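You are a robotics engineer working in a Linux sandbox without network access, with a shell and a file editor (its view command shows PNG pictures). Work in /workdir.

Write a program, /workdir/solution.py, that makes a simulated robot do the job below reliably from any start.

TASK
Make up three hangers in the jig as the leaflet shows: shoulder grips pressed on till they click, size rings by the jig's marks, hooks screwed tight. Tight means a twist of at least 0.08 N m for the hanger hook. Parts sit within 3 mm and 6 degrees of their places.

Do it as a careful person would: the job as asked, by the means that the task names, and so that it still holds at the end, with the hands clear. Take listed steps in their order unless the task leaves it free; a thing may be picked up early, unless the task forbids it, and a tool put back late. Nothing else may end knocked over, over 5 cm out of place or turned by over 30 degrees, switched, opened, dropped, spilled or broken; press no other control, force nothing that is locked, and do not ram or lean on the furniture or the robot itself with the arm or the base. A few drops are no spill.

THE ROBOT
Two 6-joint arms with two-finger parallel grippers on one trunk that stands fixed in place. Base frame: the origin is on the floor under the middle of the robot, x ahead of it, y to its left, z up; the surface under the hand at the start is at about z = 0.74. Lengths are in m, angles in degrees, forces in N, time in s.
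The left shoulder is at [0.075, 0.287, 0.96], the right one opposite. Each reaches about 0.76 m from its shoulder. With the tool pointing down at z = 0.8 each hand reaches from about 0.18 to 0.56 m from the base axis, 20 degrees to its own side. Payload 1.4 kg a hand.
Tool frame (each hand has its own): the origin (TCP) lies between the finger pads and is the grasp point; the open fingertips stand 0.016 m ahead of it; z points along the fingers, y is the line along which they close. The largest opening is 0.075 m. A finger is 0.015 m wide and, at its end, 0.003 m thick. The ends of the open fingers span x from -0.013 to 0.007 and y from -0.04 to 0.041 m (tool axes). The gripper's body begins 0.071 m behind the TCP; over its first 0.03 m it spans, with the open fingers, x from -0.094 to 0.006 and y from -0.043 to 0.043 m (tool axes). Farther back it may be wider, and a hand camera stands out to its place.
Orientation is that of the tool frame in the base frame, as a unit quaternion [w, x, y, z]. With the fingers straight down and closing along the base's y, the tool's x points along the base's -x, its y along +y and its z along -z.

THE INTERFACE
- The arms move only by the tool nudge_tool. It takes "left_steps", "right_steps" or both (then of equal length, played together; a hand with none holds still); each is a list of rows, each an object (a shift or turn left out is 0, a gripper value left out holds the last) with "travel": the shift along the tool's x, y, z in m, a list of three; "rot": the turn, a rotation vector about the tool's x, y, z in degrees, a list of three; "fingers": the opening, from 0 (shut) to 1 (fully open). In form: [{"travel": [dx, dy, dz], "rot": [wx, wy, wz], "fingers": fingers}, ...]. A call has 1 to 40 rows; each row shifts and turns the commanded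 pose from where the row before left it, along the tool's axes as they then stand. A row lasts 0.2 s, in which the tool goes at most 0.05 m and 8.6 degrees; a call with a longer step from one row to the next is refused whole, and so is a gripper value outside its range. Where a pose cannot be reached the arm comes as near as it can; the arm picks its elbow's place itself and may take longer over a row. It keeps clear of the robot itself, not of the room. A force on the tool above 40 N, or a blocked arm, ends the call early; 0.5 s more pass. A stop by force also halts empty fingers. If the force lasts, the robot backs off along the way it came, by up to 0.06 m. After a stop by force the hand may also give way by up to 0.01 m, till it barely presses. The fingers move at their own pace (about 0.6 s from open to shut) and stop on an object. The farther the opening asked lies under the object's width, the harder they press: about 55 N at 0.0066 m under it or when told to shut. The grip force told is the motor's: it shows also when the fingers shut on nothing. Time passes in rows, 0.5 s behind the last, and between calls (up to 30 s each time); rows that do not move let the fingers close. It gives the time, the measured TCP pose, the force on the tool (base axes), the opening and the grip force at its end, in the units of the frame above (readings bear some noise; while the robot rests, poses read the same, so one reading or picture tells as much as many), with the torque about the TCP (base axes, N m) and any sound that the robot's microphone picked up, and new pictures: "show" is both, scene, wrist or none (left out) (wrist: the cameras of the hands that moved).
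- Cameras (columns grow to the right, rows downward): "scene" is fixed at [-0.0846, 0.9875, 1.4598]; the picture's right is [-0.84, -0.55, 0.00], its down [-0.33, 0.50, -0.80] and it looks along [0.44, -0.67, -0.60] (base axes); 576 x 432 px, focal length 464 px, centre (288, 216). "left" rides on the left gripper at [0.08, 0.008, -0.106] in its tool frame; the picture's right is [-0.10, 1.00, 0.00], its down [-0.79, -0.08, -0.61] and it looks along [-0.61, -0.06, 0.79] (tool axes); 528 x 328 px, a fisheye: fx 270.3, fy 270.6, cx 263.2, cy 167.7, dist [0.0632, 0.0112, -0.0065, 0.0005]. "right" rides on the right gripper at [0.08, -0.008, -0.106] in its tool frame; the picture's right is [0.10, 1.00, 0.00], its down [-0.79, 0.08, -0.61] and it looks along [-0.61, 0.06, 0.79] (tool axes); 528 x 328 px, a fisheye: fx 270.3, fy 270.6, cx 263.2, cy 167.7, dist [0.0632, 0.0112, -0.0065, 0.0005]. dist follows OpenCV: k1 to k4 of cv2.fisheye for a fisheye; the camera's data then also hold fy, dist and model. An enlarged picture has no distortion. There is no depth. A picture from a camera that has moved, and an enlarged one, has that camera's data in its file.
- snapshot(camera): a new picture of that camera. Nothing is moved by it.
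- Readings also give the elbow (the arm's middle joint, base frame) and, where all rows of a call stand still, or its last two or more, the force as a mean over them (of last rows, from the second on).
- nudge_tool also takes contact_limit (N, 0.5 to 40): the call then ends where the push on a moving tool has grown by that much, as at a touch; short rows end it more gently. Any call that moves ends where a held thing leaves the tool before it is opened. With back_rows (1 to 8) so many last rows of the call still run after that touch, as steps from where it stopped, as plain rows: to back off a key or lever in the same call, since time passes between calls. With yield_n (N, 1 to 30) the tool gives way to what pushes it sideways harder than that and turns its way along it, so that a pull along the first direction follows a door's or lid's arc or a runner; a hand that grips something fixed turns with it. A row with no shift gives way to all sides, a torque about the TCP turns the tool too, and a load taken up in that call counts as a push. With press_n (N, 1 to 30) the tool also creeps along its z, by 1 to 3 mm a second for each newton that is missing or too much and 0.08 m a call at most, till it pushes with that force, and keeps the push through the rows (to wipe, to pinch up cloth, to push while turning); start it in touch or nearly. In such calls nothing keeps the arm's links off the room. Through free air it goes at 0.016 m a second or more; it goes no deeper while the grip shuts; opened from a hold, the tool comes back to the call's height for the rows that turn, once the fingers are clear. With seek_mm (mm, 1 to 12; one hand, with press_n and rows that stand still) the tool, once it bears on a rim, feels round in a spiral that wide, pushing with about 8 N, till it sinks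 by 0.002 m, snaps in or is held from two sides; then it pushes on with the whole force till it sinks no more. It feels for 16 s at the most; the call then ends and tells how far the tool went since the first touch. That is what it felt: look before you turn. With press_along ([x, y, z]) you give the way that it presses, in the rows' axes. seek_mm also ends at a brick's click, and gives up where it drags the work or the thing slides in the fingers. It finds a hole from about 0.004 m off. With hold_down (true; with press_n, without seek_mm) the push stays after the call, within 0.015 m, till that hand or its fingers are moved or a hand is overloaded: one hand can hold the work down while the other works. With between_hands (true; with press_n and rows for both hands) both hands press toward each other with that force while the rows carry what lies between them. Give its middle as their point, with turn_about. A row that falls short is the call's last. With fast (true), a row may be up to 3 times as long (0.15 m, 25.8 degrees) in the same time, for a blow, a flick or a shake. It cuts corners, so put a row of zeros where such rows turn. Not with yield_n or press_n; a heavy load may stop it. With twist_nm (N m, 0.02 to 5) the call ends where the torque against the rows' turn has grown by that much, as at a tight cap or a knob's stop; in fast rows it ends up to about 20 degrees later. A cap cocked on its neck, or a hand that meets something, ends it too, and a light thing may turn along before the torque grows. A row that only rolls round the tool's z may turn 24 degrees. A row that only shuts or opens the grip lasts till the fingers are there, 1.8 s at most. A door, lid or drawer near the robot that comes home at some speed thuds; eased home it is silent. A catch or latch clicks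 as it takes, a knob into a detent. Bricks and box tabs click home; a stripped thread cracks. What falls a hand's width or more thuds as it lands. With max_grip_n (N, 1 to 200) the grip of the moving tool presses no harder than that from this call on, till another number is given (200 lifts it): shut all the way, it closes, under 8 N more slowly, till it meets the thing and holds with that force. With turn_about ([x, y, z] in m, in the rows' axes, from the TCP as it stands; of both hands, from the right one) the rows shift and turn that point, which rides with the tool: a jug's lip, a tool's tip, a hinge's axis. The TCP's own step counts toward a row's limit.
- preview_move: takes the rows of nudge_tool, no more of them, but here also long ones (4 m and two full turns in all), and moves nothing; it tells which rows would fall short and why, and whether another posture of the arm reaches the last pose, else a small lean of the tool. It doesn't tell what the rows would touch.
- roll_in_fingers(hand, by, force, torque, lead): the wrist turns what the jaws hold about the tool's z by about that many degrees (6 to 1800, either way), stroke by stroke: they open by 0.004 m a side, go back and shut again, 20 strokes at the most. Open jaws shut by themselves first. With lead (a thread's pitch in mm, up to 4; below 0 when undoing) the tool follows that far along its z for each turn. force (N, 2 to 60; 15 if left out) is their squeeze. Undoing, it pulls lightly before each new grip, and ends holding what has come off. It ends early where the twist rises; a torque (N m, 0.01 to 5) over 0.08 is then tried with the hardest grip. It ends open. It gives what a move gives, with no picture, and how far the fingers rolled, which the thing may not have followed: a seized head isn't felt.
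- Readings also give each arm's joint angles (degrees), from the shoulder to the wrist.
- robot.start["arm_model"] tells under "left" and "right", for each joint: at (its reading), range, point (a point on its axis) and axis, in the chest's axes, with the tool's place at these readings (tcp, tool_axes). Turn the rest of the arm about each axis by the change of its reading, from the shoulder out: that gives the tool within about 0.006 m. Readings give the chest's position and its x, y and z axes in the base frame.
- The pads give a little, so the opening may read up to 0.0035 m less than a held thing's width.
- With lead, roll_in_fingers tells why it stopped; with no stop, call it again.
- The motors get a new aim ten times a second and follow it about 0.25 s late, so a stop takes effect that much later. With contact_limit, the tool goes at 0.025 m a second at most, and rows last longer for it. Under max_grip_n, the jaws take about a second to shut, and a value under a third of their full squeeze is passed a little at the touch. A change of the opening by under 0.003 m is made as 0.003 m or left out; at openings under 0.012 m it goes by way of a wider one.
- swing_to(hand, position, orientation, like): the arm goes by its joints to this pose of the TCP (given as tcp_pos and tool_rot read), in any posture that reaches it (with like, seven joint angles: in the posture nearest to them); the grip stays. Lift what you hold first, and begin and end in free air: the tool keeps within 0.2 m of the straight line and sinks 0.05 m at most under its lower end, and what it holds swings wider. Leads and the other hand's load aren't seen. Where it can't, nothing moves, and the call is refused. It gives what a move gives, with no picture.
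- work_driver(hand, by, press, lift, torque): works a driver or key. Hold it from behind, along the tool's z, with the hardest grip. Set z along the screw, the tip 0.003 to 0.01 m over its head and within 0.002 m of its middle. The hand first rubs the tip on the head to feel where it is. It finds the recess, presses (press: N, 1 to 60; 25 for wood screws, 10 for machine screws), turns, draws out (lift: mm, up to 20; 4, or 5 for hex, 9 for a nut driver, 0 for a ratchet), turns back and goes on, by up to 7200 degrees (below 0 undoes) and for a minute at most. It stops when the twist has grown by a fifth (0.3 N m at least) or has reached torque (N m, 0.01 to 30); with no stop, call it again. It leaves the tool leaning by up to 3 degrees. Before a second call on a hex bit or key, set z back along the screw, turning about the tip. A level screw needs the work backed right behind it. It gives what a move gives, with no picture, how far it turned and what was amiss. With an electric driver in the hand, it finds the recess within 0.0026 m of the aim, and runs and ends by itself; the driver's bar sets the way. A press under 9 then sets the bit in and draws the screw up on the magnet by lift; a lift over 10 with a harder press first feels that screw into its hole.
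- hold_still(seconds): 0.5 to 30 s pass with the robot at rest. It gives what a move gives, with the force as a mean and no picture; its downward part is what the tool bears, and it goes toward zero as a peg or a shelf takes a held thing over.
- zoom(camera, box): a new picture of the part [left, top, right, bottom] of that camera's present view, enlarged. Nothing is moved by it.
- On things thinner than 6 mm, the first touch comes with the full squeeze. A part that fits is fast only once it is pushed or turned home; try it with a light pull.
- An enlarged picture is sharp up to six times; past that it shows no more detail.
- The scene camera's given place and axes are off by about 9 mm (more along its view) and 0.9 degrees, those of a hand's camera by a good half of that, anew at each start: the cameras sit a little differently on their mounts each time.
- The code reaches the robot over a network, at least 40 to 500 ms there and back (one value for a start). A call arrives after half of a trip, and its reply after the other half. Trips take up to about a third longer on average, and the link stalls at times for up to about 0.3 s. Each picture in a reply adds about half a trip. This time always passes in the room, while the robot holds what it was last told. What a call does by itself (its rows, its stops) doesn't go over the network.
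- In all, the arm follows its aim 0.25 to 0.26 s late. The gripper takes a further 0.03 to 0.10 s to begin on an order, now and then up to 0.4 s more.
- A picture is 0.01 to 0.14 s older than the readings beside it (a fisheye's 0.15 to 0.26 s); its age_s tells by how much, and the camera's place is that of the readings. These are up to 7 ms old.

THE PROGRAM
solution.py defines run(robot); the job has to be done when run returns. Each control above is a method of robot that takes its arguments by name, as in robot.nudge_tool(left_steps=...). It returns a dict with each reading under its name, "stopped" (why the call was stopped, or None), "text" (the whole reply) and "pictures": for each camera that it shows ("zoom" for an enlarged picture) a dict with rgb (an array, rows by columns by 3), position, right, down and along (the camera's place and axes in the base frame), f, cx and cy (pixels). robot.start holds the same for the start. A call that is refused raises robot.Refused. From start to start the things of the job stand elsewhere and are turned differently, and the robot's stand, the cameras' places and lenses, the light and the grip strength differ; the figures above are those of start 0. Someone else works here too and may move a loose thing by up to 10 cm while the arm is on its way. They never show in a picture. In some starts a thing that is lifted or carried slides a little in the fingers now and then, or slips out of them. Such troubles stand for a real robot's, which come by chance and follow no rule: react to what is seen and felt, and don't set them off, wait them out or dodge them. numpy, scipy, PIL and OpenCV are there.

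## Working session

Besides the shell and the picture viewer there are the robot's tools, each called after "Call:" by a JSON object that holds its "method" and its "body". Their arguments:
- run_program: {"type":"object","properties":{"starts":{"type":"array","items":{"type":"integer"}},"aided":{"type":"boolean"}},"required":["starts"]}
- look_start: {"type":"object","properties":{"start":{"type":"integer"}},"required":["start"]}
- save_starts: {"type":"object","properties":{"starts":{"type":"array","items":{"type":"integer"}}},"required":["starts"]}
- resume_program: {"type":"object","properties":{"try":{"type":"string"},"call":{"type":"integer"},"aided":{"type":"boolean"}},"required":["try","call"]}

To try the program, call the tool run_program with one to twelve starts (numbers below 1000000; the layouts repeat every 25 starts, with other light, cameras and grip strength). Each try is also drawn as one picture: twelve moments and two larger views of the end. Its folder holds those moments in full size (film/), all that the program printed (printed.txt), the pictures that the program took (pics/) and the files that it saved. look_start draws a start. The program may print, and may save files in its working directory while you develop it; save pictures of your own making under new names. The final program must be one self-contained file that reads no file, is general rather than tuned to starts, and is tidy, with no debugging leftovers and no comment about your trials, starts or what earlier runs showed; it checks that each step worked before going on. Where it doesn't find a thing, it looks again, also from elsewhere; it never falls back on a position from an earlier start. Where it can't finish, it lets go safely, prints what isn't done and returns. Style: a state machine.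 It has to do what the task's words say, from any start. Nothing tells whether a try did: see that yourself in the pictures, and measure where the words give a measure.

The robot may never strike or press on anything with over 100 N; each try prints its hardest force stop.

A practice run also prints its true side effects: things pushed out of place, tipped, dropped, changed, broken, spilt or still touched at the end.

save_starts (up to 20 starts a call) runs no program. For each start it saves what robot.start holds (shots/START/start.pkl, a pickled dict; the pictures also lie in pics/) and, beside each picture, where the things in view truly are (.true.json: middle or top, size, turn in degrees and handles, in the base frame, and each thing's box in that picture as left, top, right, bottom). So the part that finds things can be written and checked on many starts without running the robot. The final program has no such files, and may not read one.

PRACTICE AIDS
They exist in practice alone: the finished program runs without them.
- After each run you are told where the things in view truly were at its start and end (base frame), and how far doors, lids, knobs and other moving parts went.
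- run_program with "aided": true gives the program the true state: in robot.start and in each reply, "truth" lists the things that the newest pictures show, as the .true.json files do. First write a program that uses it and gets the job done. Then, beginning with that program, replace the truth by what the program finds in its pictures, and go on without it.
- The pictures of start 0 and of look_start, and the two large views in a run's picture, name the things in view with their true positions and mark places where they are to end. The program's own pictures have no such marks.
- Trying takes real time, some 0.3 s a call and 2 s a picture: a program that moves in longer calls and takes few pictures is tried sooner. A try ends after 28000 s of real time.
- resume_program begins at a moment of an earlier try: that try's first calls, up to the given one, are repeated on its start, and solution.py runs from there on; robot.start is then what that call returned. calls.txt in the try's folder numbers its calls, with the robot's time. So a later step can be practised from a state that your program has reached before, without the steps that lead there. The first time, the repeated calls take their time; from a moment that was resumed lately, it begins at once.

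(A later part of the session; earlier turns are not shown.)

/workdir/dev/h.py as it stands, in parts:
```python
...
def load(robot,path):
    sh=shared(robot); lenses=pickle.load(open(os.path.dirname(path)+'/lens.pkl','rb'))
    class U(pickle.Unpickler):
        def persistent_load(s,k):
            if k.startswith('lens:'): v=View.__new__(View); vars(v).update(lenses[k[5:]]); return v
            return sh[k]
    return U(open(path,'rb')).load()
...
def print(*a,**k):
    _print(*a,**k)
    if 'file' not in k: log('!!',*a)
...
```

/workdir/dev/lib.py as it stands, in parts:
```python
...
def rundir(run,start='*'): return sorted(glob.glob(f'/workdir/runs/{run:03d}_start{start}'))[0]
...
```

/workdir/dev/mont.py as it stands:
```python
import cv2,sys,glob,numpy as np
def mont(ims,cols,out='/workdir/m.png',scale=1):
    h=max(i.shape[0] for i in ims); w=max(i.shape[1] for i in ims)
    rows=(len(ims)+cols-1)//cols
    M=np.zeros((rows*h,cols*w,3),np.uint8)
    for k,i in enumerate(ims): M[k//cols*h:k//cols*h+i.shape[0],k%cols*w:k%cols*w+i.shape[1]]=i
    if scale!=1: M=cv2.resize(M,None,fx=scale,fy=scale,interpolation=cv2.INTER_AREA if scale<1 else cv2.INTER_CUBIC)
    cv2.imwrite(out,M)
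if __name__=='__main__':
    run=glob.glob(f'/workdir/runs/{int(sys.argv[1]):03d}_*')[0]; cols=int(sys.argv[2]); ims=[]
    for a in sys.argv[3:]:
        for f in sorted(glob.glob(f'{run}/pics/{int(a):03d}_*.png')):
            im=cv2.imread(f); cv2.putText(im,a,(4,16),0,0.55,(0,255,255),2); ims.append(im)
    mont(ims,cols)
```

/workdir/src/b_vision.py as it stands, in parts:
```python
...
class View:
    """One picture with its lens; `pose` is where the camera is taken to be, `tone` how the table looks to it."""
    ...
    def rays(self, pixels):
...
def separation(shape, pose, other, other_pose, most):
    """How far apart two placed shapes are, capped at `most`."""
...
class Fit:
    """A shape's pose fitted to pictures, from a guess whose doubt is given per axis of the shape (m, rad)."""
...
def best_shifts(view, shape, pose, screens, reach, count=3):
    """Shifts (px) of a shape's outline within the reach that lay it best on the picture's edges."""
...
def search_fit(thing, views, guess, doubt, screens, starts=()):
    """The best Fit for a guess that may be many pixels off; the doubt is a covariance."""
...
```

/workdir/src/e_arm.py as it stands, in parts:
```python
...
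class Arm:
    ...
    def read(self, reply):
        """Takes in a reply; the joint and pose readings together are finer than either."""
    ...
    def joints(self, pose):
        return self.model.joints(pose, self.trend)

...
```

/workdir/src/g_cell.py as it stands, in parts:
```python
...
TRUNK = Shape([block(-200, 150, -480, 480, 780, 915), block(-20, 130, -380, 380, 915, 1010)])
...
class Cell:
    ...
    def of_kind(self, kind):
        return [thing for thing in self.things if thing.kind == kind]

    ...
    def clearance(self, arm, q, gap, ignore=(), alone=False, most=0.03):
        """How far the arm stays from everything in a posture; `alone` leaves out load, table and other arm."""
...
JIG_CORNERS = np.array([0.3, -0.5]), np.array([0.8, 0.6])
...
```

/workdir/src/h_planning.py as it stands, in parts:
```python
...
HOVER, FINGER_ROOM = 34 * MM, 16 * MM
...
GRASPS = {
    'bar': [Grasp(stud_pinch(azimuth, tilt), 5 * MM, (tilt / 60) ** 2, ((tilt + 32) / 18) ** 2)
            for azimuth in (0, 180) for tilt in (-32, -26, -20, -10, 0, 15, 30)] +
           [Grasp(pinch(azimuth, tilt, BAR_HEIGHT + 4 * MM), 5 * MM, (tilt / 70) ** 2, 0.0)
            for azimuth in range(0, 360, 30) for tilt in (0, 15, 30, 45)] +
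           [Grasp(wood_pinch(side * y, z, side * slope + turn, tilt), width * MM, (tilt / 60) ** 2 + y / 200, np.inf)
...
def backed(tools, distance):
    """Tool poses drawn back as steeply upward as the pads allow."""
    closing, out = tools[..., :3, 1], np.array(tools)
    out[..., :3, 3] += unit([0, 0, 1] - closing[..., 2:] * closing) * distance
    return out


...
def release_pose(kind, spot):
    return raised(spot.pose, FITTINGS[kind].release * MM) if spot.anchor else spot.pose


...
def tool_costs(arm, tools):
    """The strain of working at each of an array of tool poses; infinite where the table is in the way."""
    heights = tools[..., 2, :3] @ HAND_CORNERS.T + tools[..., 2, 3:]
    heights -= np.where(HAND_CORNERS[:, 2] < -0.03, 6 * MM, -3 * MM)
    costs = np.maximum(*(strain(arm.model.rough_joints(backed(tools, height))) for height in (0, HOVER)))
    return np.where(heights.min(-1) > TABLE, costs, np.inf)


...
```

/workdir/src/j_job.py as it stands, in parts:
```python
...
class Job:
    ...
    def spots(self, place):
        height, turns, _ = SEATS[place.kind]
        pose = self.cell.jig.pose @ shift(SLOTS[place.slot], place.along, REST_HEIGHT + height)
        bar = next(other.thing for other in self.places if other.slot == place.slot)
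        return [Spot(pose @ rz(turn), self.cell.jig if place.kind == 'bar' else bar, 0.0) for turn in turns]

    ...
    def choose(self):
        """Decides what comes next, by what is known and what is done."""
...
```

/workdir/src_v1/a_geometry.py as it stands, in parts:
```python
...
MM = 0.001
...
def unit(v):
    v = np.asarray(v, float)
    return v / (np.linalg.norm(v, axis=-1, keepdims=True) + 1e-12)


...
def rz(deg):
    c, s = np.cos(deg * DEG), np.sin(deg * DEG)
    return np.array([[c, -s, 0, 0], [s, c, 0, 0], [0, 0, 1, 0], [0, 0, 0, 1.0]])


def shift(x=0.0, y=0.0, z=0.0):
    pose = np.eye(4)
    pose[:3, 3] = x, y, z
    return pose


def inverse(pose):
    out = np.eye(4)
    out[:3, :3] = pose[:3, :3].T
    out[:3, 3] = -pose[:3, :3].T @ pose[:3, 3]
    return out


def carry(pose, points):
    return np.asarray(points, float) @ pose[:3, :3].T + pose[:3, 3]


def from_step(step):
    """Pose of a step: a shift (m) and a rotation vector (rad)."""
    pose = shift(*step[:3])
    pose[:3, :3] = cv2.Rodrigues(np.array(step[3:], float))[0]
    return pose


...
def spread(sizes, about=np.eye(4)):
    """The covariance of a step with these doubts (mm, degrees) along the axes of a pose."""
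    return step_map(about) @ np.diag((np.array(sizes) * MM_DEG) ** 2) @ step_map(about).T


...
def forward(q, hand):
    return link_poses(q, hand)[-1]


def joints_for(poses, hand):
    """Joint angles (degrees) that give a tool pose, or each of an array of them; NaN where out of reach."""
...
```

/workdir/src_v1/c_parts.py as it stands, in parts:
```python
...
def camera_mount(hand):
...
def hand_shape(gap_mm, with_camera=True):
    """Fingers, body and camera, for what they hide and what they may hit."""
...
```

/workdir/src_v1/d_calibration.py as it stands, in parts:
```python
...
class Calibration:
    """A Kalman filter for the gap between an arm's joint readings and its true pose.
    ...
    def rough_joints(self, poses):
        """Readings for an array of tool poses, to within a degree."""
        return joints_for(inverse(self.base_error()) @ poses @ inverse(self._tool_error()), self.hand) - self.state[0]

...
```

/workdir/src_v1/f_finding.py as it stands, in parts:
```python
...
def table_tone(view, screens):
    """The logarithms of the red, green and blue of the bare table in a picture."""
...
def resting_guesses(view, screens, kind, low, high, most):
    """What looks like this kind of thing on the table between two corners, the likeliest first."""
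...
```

View /workdir/m.png

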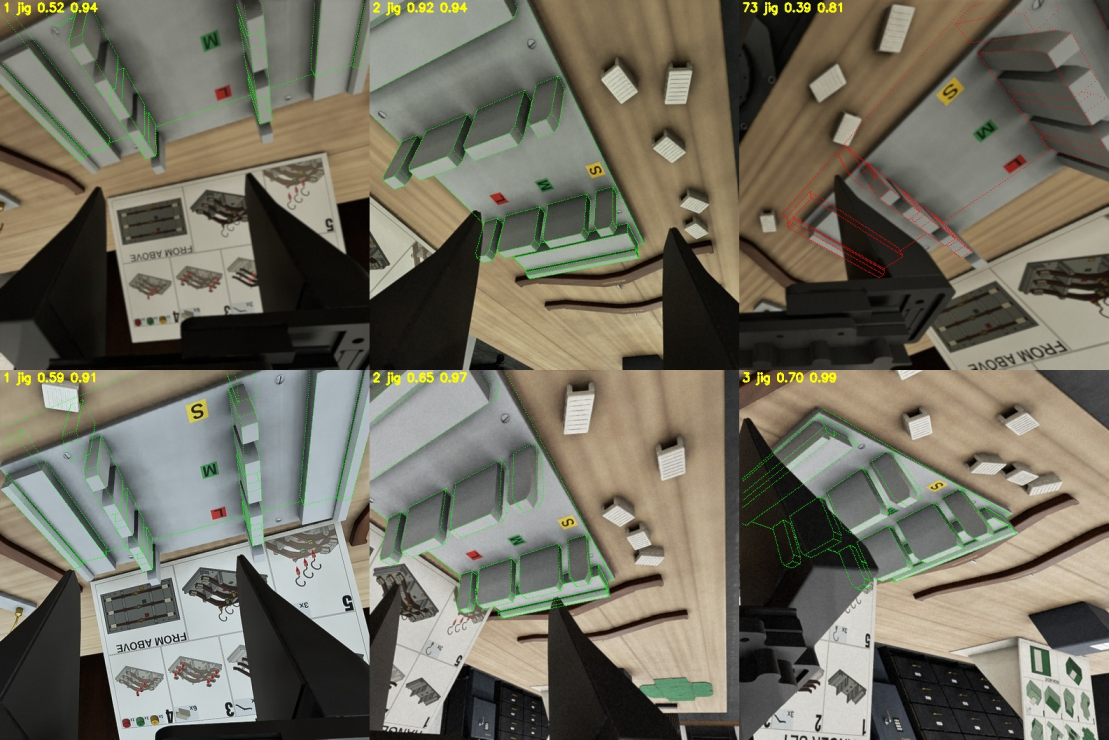

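```bash
cd /workdir && cat dev/lib.py; cat > dev/t40.py <<'E'
from lib import *
import json,glob,time,sys
from PIL import Image
def pic(f):
    d=json.load(open(f)); d=d.get('camera',d) if isinstance(d.get('camera'),dict) else d
    d['rgb']=np.array(Image.open(f[:-5]+'.png').convert('RGB')); return d
if __name__=='__main__':
  for run in sorted(glob.glob('/workdir/runs/028_*')):
    fs=sorted(glob.glob(run+'/pics/0[12]*.json')); out=run[-2:]+': '
    for i,f in enumerate(fs[:-1]):
        if 'zoom' in f or 'zoom' not in fs[i+1]: continue
        hand='left' if 'left' in f else 'right'
        v,z=View(pic(f)),View(pic(fs[i+1]))
        tool=v.pose@inverse(camera_mount(hand)); q=joints_for(tool,hand); tool=Calibration(hand).tool(q); v.pose=z.pose=tool@camera_mount(hand)
        screens=[(hand_shape(75,False),tool)]
        v.tone=z.tone=table_tone(v,screens)
        gs=resting_guesses(v,screens,'jig',*JIG_CORNERS,2)
        if not gs: out+=f'{hand[0]} none | '; continue
        g=gs[0]; t=time.time(); res=[]
        for dx in (0,-25,25,-50,50):
            p=shift(dx*MM)@g.pose
            fit=search_fit(g,[z],p,spread([20,20,20,4,4,5]),screens); res.append(fit)
        b=max(res,key=lambda f:f.support)
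        out+=f'{hand[0]} g{g.pose[0,3]:.3f},{g.pose[1,3]:.3f} '+' '.join(f'{f.support:.2f}' for f in res)+f' -> {b.pose[0,3]:.3f},{b.pose[1,3]:.3f},{b.pose[2,3]:.3f} | '
    print(out,round(time.time()-t,1))
E
cd dev && python3 t40.py
```

```text
import glob,json,pickle,sys,time
_src=''.join(open(f).read() for f in sorted(glob.glob('/workdir/src/[a-y]_*.py')))
exec(compile(_src,'/workdir/dev/_all.py','exec')); open('/workdir/dev/_all.py','w').write(_src)
from mont import mont
np.set_printoptions(precision=2,suppress=True,linewidth=200)
def rundir(run,start='*'): return sorted(glob.glob(f'/workdir/runs/{run:03d}_start{start}'))[0]
def loadpic(run,n,kind='*',start='*'):
    f=sorted(glob.glob(f'{rundir(run,start)}/pics/{n:03d}_{kind}.png'))[0]
    p=json.load(open(f[:-4]+'.json')); p['rgb']=cv2.imread(f)[:,:,::-1].copy(); return p
def overlay(view,items,s=1,screens=(),im=None,col=(0,255,0)):
    if im is None: im=cv2.resize(view.rgb[:,:,::-1],None,fx=s,fy=s,interpolation=cv2.INTER_CUBIC)
    for shape,pose in items:
        P=carry(pose,shape.outline(carry(inverse(pose),view.pose[:3,3]))[0]); P=P[unhidden(view,P,screens)]
        uv=np.round((view.project(P)+.5)*s-.5).astype(int); im[uv[:,1],uv[:,0]]=col
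    return im
def wire(view,corners,im,s=1,col=(0,200,255)):
    H=ConvexHull(corners)
    for i,(tri,nb) in enumerate(zip(H.simplices,H.neighbors)):
        for k in range(3):
            if H.equations[i,:3]@H.equations[nb[k],:3]<0.999:
                a,b=corners[np.delete(tri,k)]; uv=(view.project(a+(b-a)*np.linspace(0,1,12)[:,None])+.5)*s-.5
                cv2.polylines(im,[np.round(uv.clip(-5000,5000)).astype(np.int32)],False,col,1)
    return im
26: l g0.596,0.072 0.88 0.88 0.48 0.55 0.47 -> 0.593,0.075,0.760 | r g0.572,0.075 0.85 0.52 0.85 0.54 0.48 -> 0.577,0.073,0.736 | r g0.590,0.066 0.00 0.00 0.00 0.00 0.00 -> 0.590,0.066,0.740 |  0.1
27: l g0.434,0.339 0.54 0.54 0.64 0.62 0.57 -> 0.439,0.335,0.721 | r g0.461,0.255 0.38 0.38 0.44 0.35 0.46 -> 0.471,0.267,0.716 | r none |  1.8
28: l g0.407,0.222 0.40 0.47 0.63 0.49 0.84 -> 0.420,0.228,0.720 | r g0.401,0.180 0.39 0.36 0.48 0.33 0.46 -> 0.408,0.182,0.722 | r g0.407,0.192 0.67 0.42 0.83 0.43 0.83 -> 0.412,0.191,0.723 |  2.6
29: l g0.392,0.231 0.53 0.53 0.82 0.56 0.82 -> 0.402,0.234,0.722 | r g0.425,0.195 0.91 0.55 0.91 0.55 0.67 -> 0.430,0.187,0.734 | r none |  2.8
30: l g0.533,0.210 0.63 0.50 0.88 0.53 0.55 -> 0.544,0.214,0.733 | r g0.533,0.219 0.84 0.84 0.50 0.61 0.52 -> 0.528,0.216,0.755 | r g0.533,0.306 0.00 0.00 0.00 0.00 0.00 -> 0.533,0.306,0.740 |  0.1
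31: l g0.470,0.222 0.88 0.56 0.88 0.58 0.53 -> 0.472,0.223,0.731 | r g0.476,0.207 0.84 0.47 0.84 0.52 0.68 -> 0.482,0.205,0.729 |  2.6
33: l g0.419,0.327 0.65 0.62 0.88 0.73 0.55 -> 0.422,0.324,0.728 | r g0.434,0.327 0.87 0.89 0.82 0.60 0.51 -> 0.430,0.327,0.750 | r none |  2.7
34: l g0.587,0.174 0.85 0.54 0.85 0.46 0.60 -> 0.595,0.169,0.741 | r g0.584,0.186 0.86 0.86 0.63 0.45 0.48 -> 0.587,0.185,0.742 | r g0.593,0.159 0.00 0.00 0.32 0.00 0.32 -> 0.630,0.158,0.723 |  0.7
35: l g0.437,0.216 0.55 0.56 0.70 0.61 0.63 -> 0.458,0.221,0.731 | r g0.476,0.195 0.46 0.38 0.48 0.37 0.51 -> 0.492,0.198,0.721 | r g0.476,0.207 0.44 0.53 0.56 0.34 0.82 -> 0.490,0.207,0.721 |  2.5
36: l g0.458,0.243 0.81 0.54 0.51 0.46 0.45 -> 0.455,0.235,0.739 | r g0.473,0.189 0.75 0.45 0.87 0.38 0.71 -> 0.478,0.192,0.725 | r g0.407,0.324 0.23 0.26 0.56 0.35 0.42 -> 0.413,0.245,0.727 |  2.3
```

```bash
cd /workdir/dev && cat > t41.py <<'E'
from t40 import *
cases=[]
for run in sorted(glob.glob('/workdir/runs/028_*'))+sorted(glob.glob('/workdir/runs/025_*')):
    fs=sorted(glob.glob(run+'/pics/0[12]*.json')); seen=set()
    for i,f in enumerate(fs[:-1]):
        if 'zoom' in f or 'zoom' not in fs[i+1]: continue
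        hand='left' if 'left' in f else 'right'
        if hand in seen: continue
        seen.add(hand)
        v,z=View(pic(f)),View(pic(fs[i+1]))
        tool=v.pose@inverse(camera_mount(hand)); q=joints_for(tool,hand); tool=Calibration(hand).tool(q); v.pose=z.pose=tool@camera_mount(hand)
        screens=[(hand_shape(75,False),tool)]
        v.tone=z.tone=table_tone(v,screens)
        gs=resting_guesses(v,screens,'jig',*JIG_CORNERS,2)
        if gs: cases.append((run[-2:]+hand[0],gs[0],z,screens))
D=spread([20,20,20,4,4,5])
def candidates(g,z,trial,screens,reach=60,count=2,reaches=(10,6,4,2)):
    eye=shift(*z.pose[:3,3]); out=[]
    for middle,offset in best_shifts(z,g.shape,trial,screens,reach,count):
        turn=np.cross(z.rays(middle),z.rays(middle+offset))
        out.append(Fit(g.shape,[z],g.pose,D,screens,reaches,eye@from_step(np.r_[0,0,0,turn])@inverse(eye)@trial,most=300))
    return out
def strat(name,g,z,screens):
    rnd=np.random.default_rng(0); best=None; hist=[]
    for k in range(15):
        if name=='grid':
            d,y=list(itertools.product((0,-16,16,-32,32),(0,-3,3)))[k]
            trial=shift(*unit(g.middle-z.pose[:3,3])*d*MM)@g.pose@rz(y)
        elif name=='prior': trial=g.pose@from_step(rnd.multivariate_normal(np.zeros(6),D*.6)*(k>0))
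        elif name=='climb': trial=(best.pose if best else g.pose)@from_step(rnd.multivariate_normal(np.zeros(6),D*.4)*(k>0))
        fs=candidates(g,z,trial,screens,reaches=(20,10,5,2) if name=='climb2' else (10,6,4,2))
        best=max(fs+([best] if best else []),key=lambda f:f.support)
        if best.support>.8: break
    return best.support,k
if __name__=='__main__':
  for name in sys.argv[1:]:
    t=time.time(); print(name,' '.join('%s:%.2f/%d'%(c[0],*strat(name,*c[1:])) for c in cases),round(time.time()-t))
E
python3 t41.py grid > /tmp/g.txt & python3 t41.py prior climb; wait; cat /tmp/g.txt
```

```text
prior 26l:0.85/0 26r:0.87/0 27l:0.80/14 27r:0.64/14 28l:0.79/14 28r:0.80/6 29l:0.79/14 29r:0.89/0 30l:0.87/3 30r:0.82/0 31l:0.88/3 31r:0.85/0 33l:0.89/3 33r:0.88/0 34l:0.85/0 34r:0.87/0 35l:0.90/6 35r:0.82/6 36l:0.87/0 36r:0.87/3 t0l:0.86/0 t0r:0.85/0 t1l:0.87/0 t1r:0.85/0 t7l:0.89/0 t7r:0.87/6 39
climb 26l:0.85/0 26r:0.87/0 27l:0.80/14 27r:0.86/10 28l:0.83/4 28r:0.81/5 29l:0.81/6 29r:0.89/0 30l:0.87/3 30r:0.82/0 31l:0.88/3 31r:0.85/0 33l:0.89/3 33r:0.88/0 34l:0.85/0 34r:0.87/0 35l:0.90/4 35r:0.84/10 36l:0.87/0 36r:0.86/3 t0l:0.86/0 t0r:0.85/0 t1l:0.87/0 t1r:0.85/0 t7l:0.89/0 t7r:0.71/14 32
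grid 26l:0.85/0 26r:0.87/0 27l:0.65/14 27r:0.50/14 28l:0.85/12 28r:0.81/12 29l:0.81/8 29r:0.89/0 30l:0.87/6 30r:0.82/0 31l:0.88/2 31r:0.85/0 33l:0.88/6 33r:0.88/0 34l:0.85/0 34r:0.87/0 35l:0.89/7 35r:0.81/7 36l:0.87/0 36r:0.87/6 t0l:0.86/0 t0r:0.85/0 t1l:0.87/0 t1r:0.85/0 t7l:0.89/0 t7r:0.85/7 40
```

```bash
cd /workdir && for s in 26 30 31 33 34 36 27; do echo -n "$s: "; grep ' jig ' runs/028_start$s/log.txt | awk '{split($5,a,"/"); if(a[2]>=30){n++; if(a[1]<0.79) printf "%s:%s%s ",$1,$3,$5}} END{print "n="n}' | cut -c1-700; done
```

```text
26: n=61
30: o122:r0.67/666/0.56/73 o126:r0.59/664/0.38/33 o130:r0.55/668/0.40/31 n=77
31: n=64
33: o69:l0.65/700/0.94/8 n=140
34: n=63
36: o1:l0.67/700/0.96/4 o2:r0.63/700/0.91/8 o3:r0.61/700/0.93/12 o72:l0.47/700/0.88/7 o74:l0.49/700/0.72/9 o93:r0.52/698/0.97/59 o94:r0.63/700/0.94/26 o95:r0.66/700/0.91/27 o116:r0.60/700/0.94/40 o118:r0.62/700/0.97/5 o122:r0.63/700/0.90/12 o126:r0.60/700/0.95/25 o130:r0.61/700/0.97/32 o134:r0.59/700/0.90/7 o138:r0.59/700/0.79/7 o142:r0.58/700/0.94/7 o161:r0.53/700/0.81/11 o163:r0.55/700/0.87/3 o167:r0.56/700/0.95/4 o171:r0.55/700/0.90/6 o175:r0.52/700/0.88/6 o179:r0.54/700/0.81/6 o183:r0.50/700/0.63/9 o187:r0.54/700/0.81/6 o191:r0.52/700/0.91/8 o195:r0.56/700/0.91/11 o199:r0.56/700/0.90/12 o203:r0.58/700/0.62/13 o207:r0.57/700/0.76/16 o211:r0.59/700/0.88/18 o218:r0.69/581/0.82/64 o220:r0.71/507
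27: o1:l0.68/697/0.97/7 o84:l0.59/700/0.88/16 o86:l0.73/700/0.89/28 o89:l0.52/700/0.94/35 o102:l0.52/700/0.87/4 o103:l0.54/698/0.93/7 o104:l0.56/700/0.93/12 o112:l0.71/700/0.96/22 o114:l0.74/700/0.87/15 o121:l0.60/343/0.81/25 o123:l0.62/285/0.68/3 o126:l0.55/210/0.64/2 o130:l0.53/183/0.71/6 o134:l0.57/166/0.45/5 o138:l0.54/164/0.50/3 o142:l0.72/223/0.46/9 o146:l0.71/243/0.60/9 o150:l0.71/80/0.80/10 o208:l0.60/231/0.88/5 o210:l0.56/193/0.75/2 o217:l0.67/565/0.87/41 o219:l0.74/554/0.78/12 o222:l0.74/566/0.79/6 o230:l0.78/525/0.85/8 o255:l0.51/700/0.84/19 o270:l0.61/622/0.81/6 o272:l0.57/520/0.81/5 o288:l0.59/621/0.73/1 o290:l0.57/528/0.75/10 o297:l0.59/664/0.76/7 o299:l0.59/582/0.76/4 o306:l0.62/6
```

```bash
cd /workdir/dev && cat > ck.py <<'E'
from lib import *
import lib,os,time,pickle
exec(open('/workdir/dev/h.py').read().split('class Counting')[0],lib.__dict__); lib.NOTE=lambda *a:None
class R: n=0
def ck(run,start,call=None):
    d=rundir(run,start); calls=sorted(int(f.split('/ck')[-1][:-4]) for f in glob.glob(d+'/ck*.pkl'))
    call=calls[-1] if call is None else max(c for c in calls if c<=call)
    return lib.load(R(),f'{d}/ck{call}.pkl')[0]
E
cat > t42.py <<'E'
from ck import *
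for s in (31,26,30):
    job=ck(28,s); cell=job.cell; goals=job.spots(job.place); thing=[t for t in cell.of_kind('grip') if all(p.thing is not t for p in job.places)][0]
    print(s,job.place,goals[0].pose[:3,3])
    for arm in cell.arms:
        out=[]
        for k,g in enumerate(GRASPS['grip']):
            tool=release_pose('grip',goals[0])@g.pose; c=tool_costs(arm,tool)
            if np.isfinite(c):
                cl=[cell.clearance(arm,arm.model.rough_joints(backed(tool,h)),g.width+6*MM,[thing],True)/MM for h in (2.5*MM,HOVER)]
                out.append(f'az{k//12*90} t{-20+6*(k%12)} c{c:.1f} cl{cl[0]:.1f}')
        print('  ',arm.hand,'; '.join(out))
E
python3 t42.py
```

```text
31 the right grip of the far hanger [0.54 0.07 0.78]
   left az0 t22 c1.7 cl-0.0; az0 t28 c0.0 cl-0.4; az0 t34 c0.0 cl-0.4; az0 t40 c0.0 cl-0.4; az0 t46 c0.0 cl-0.5; az90 t-20 c2.0 cl-2.1; az270 t40 c1.0 cl-20.6; az270 t46 c0.3 cl-20.6
   right az0 t46 c0.1 cl-1.5
26 the left grip of the far hanger [0.66 0.23 0.78]
   left az0 t34 c0.0 cl-2.1; az0 t40 c0.0 cl-2.4; az0 t46 c0.0 cl-2.4
   right 
30 the left grip of the far hanger [0.59 0.37 0.78]
   left az0 t22 c0.1 cl-1.1; az0 t28 c0.0 cl-1.5; az0 t34 c0.0 cl-1.4; az0 t40 c0.0 cl-1.3; az0 t46 c0.0 cl-1.3
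   right 
```

```bash
cd /workdir/dev && sed -i 's/arm.model.rough_joints(backed(tool,h))/arm.model.joints(backed(tool,h))/' t42.py && python3 t42.py
```

```text
31 the right grip of the far hanger [0.54 0.07 0.78]
   left az0 t22 c1.7 cl3.3; az0 t28 c0.0 cl3.5; az0 t34 c0.0 cl3.5; az0 t40 c0.0 cl3.5; az0 t46 c0.0 cl3.5; az90 t-20 c2.0 cl1.3; az270 t40 c1.0 cl-19.5; az270 t46 c0.3 cl-19.5
   right az0 t46 c0.1 cl3.5
26 the left grip of the far hanger [0.66 0.23 0.78]
   left az0 t34 c0.0 cl3.5; az0 t40 c0.0 cl3.5; az0 t46 c0.0 cl3.5
   right 
30 the left grip of the far hanger [0.59 0.37 0.78]
   left az0 t22 c0.1 cl3.3; az0 t28 c0.0 cl3.5; az0 t34 c0.0 cl3.5; az0 t40 c0.0 cl3.5; az0 t46 c0.0 cl3.5
   right 
```

```bash
cd /workdir && grep '^PICK\|^!! [A-Z]' runs/028_start27/log.txt | tail -19 | cut -c1-140 | sed 's/\[the //;s/ of the//;s/ hanger\]//'; grep -B8 -A6 'left the tool' runs/028_start27/log.txt | cut -c1-120 | head -24; grep -B6 -m1 'not where it was' runs/028_start36/log.txt | cut -c1-120;  grep -B6 -m1 'not where it was' runs/028_start27/log.txt | cut -c1-120
```

```text
PICK call 143 cpu 50 bar far bar at 0.356 0.544 left w5 final tilt 26>64
PICK call 216 cpu 69 bar middle bar at 0.431 0.118 left w5 relay tilt 15>15
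PICK call 257 cpu 73 bar middle bar at 0.359 0.578 left w5 final tilt 26>64
PICK call 330 cpu 92 bar near bar at 0.436 0.715 left w26 relay tilt 36>36
PICK call 369 cpu 96 bar near bar at 0.339 0.622 left w5 final tilt 32>58
PICK call 453 cpu 123 left grip far grip at 0.275 0.200 left w20 final tilt 14>14
!! PICK: the grip is not where it was
PICK call 469 cpu 133 left grip far grip at 0.237 0.286 left w20 final tilt 14>14
PICK call 502 cpu 144 left grip far grip at 0.309 0.267 left w20 final tilt 14>14
PICK call 536 cpu 157 left grip far grip at 0.263 0.225 left w20 final tilt 14>14
PICK call 573 cpu 167 left grip far grip at 0.296 0.614 left w20 final tilt 14>14
PICK call 607 cpu 178 left grip far grip at 0.262 0.252 left w20 final tilt 14>14
PICK call 643 cpu 189 left grip far grip at 0.261 0.254 left w20 final tilt 14>14
PICK call 676 cpu 200 left grip far grip at 0.262 0.223 left w20 final tilt 14>14
PICK call 709 cpu 211 left grip far grip at 0.262 0.222 left w20 final tilt 14>14
PICK call 745 cpu 220 left grip far grip at 0.293 0.612 left w20 final tilt 14>14
!! DELIVER: the bar is not to be seen
!! DELIVER: the bar is not to be seen
!! DELIVER: the grip slipped out fingers
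  o339 c784 l grip* 0.71/128/0.98/0 | 0.0 -0.0 -0.1 0.3 -0.2 -0.1
  o340 c787 l jig 0.69/691/0.57/1 | 0.0 0.1 0.1 -0.0 -0.0 0.1
  o341 c788 l grip* 0.79/127/0.98/0 | 0.0 0.0 0.2 -0.2 0.2 -0.1
  o342 c789 l bar 0.37/36/0.00/3 BAD | -0.4 0.9 -0.0 -0.0 1.2 -0.0
!! DELIVER: the bar is not to be seen
RECOVER call 789 cpu 226 [the left grip of the far hanger] 
CHOOSE call 793 cpu 226 [the left grip of the far hanger] 
DELIVER call 793 cpu 226 [the left grip of the far hanger] 
  TEXT 794 stopped in row 31 (left hand): the held thing left the tool; the commanded pose is now the measured one | q -
  STOPPED stopped in row 31 (left hand): the held thing left the tool; the commanded pose is now the measured one call 7
left_tcp_pos: [0.3112, 0.2041, 0.8045]
left_tool_rot: [-0.13, 0.7, 0.696, 0.089]
left_force: [0.5, 0.4, 0.7]
left_ft_torque: [0.03, 0.03, -0.01]
left_finger_gap: 0.0
left_grasp_force: 46
  o94 c95 r jig 0.63/700/0.94/26 | -4.3 2.8 -0.9 -0.2 0.2 0.3
  o95 c99 r jig 0.66/700/0.91/27 | 3.2 7.4 -2.2 -0.1 0.2 0.4
  marks {'yellow': (1486, -91), 'green': (1525, -21), 'red': (1126, 50)}
CHOOSE call 100 cpu 39 [the bar of the far hanger] 
PICK call 100 cpu 40 [the bar of the far hanger] bar at 0.503 0.566 left w26 relay tilt 18>18
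  o96 c106 l bar 0.34/247/0.49/35 BAD | 27.6 14.9 10.1 0.6 -1.1 3.6
!! PICK: the bar is not where it was
  o252,253 c453 l bar 0.93/728/0.55/1 | -0.3 -0.6 0.4 -0.1 -0.2 -0.1
  depth 0.3 0.6 0.4 0.1 0.2 -0.1
FASTEN call 453 cpu 115 [the bar of the near hanger] 
CHOOSE call 453 cpu 115 [the left grip of the far hanger] 
PICK call 453 cpu 123 [the left grip of the far hanger] grip at 0.275 0.200 left w20 final tilt 14>14
  o254 c459 l grip 0.00/201/0.00/0 BAD | 0.0 -0.0 -0.0 0.0 -0.0 0.0
!! PICK: the grip is not where it was
```

View /workdir/runs/028_start27/film.png

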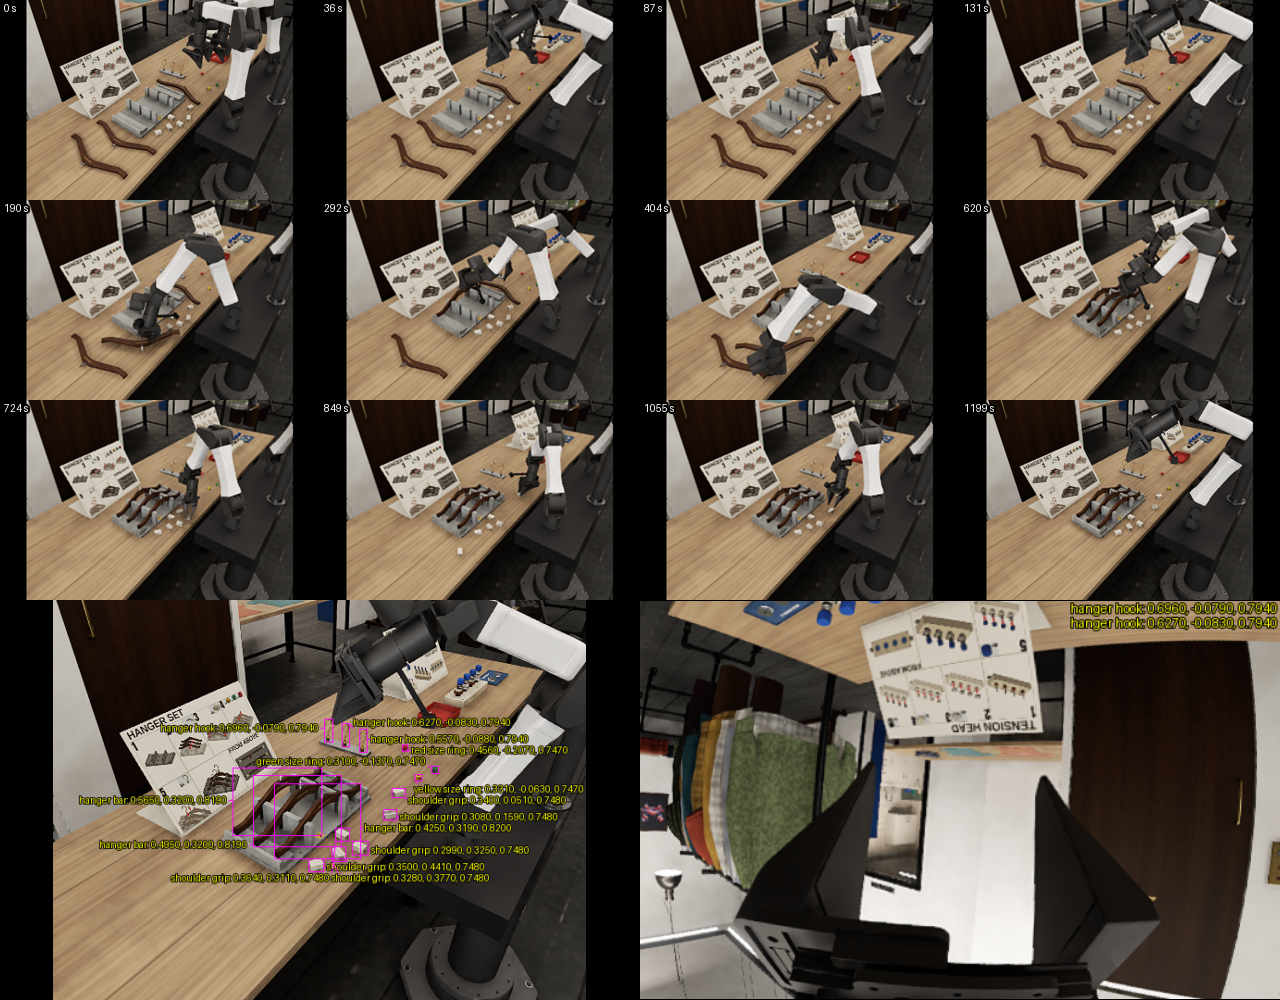

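```bash
cd /workdir/dev && cat > t43.py <<'E'
from ck import *
for run,s,call in ((25,0,416),(25,7,803)):
    job=ck(run,s,call); cell=job.cell; job.choose(); t=job.transfer; arm=t.arm
    for h in (14,5,0):
        q=arm.model.joints(backed(t.thing.pose@t.grasp.pose,h*MM)); tool=forward(q,arm.hand)
        print(s,h,q.round(),tool[:3,3].round(3),round(separation(hand_shape(36),tool,TRUNK,np.eye(4),.1)/MM), 'cam',carry(tool,[.1,0,-.11]).round(3))
q=np.array([40,21,133,18,91,17.]); tool=forward(q,'left'); print(tool[:3,3].round(3),separation(hand_shape(36),tool,TRUNK,np.eye(4),.1)/MM,carry(tool,[.1,0,-.11]).round(3))
E
python3 t43.py 2>&1 | tail -8; cd ..; grep -h 'TEXT.*short' runs/028_start*/log.txt | cut -c1-220;  grep -h 'lined' runs/028_start33/log.txt | awk '{printf "%s:%.1f ",$2,sqrt($3*$3+$4*$4)}'; echo; grep -A200 INSPECT runs/028_start33/log.txt | grep -v ' bar 0\| jig' | cut -c1-75 | awk '/depth/{printf "[%s %s %s] ",$2,$3,$4} /^  o/{printf "%s %s ",$4,$5}'
```

```text
0 14 [ 57.  24. 125.  25.  84. -64.] [0.25 0.06 0.78] 13 cam [0.3  0.16 0.87]
0 5 [ 57.  26. 126.  23.  84. -64.] [0.25 0.06 0.77] 13 cam [0.3  0.16 0.86]
0 0 [ 57.  26. 126.  22.  84. -64.] [0.25 0.06 0.76] 13 cam [0.3  0.16 0.86]
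7 14 [-19.   7. 151.   1.  99.  18.] [0.29 0.39 0.78] 12 cam [0.18 0.31 0.84]
7 5 [-19.  10. 152.  -2.  99.  18.] [0.29 0.39 0.77] 12 cam [0.18 0.31 0.83]
7 0 [-19.  11. 152.  -4.  99.  18.] [0.29 0.39 0.76] 12 cam [0.18 0.31 0.83]
[0.26 0.12 0.77] -9.210167867822388 [0.15 0.17 0.86]
  TEXT 551 left hand out of reach, approached as far as the arm can: row 1 (row 1: the arm would meet the robot's body; short by 0.008 m and 1.0 degrees) | q 40 21 133 18 91 17
5:1.5 4:1.3 5:3.9 6:1.3 7:1.1 1:0.7 1:2.2 3:0.6 3:1.0 13:4.1 3:0.2 4:0.7 5:0.3 4:0.5 2:0.4 1:0.5 2:0.7 4:0.4 1:0.1 3:0.5 2:0.7 2:0.4 3:0.5 1:0.4 1:0.2 9:0.2 3:0.1 4:0.2 2:0.1 7:0.2 7:0.1 13:0.2 4:0.1 8:0.2 1:0.1 
[-0.7 -1.1 -0.1] [-0.9 -0.6 -0.3] [-0.7 -0.4 -0.1] grip 0.93/189/0.97/1 [-0.1 -0.6 -0.3] grip 0.93/186/0.97/1 [0.1 0.5 -0.0] grip 0.93/221/0.97/1 [0.1 -0.6 -0.1] grip 0.96/213/0.97/1 [-0.3 -0.3 0.2] grip 0.92/157/0.97/1 [0.1 0.6 -0.4] grip 0.92/221/0.97/0 [-0.2 -0.2 0.2] ring 0.83/81/0.96/1 [0.1 -0.4 0.5] ring 0.62/146/0.51/2 [-0.2 0.0 -0.1] ring 0.93/179/0.90/1 [0.1 -0.4 0.3] hook 0.90/116/0.98/0 [0.0 -0.0 0.6] hook 0.81/183/0.93/10 [0.0 0.5 1.1] hook 0.65/269/0.71/7 [0.3 0.3 1.4] 
```

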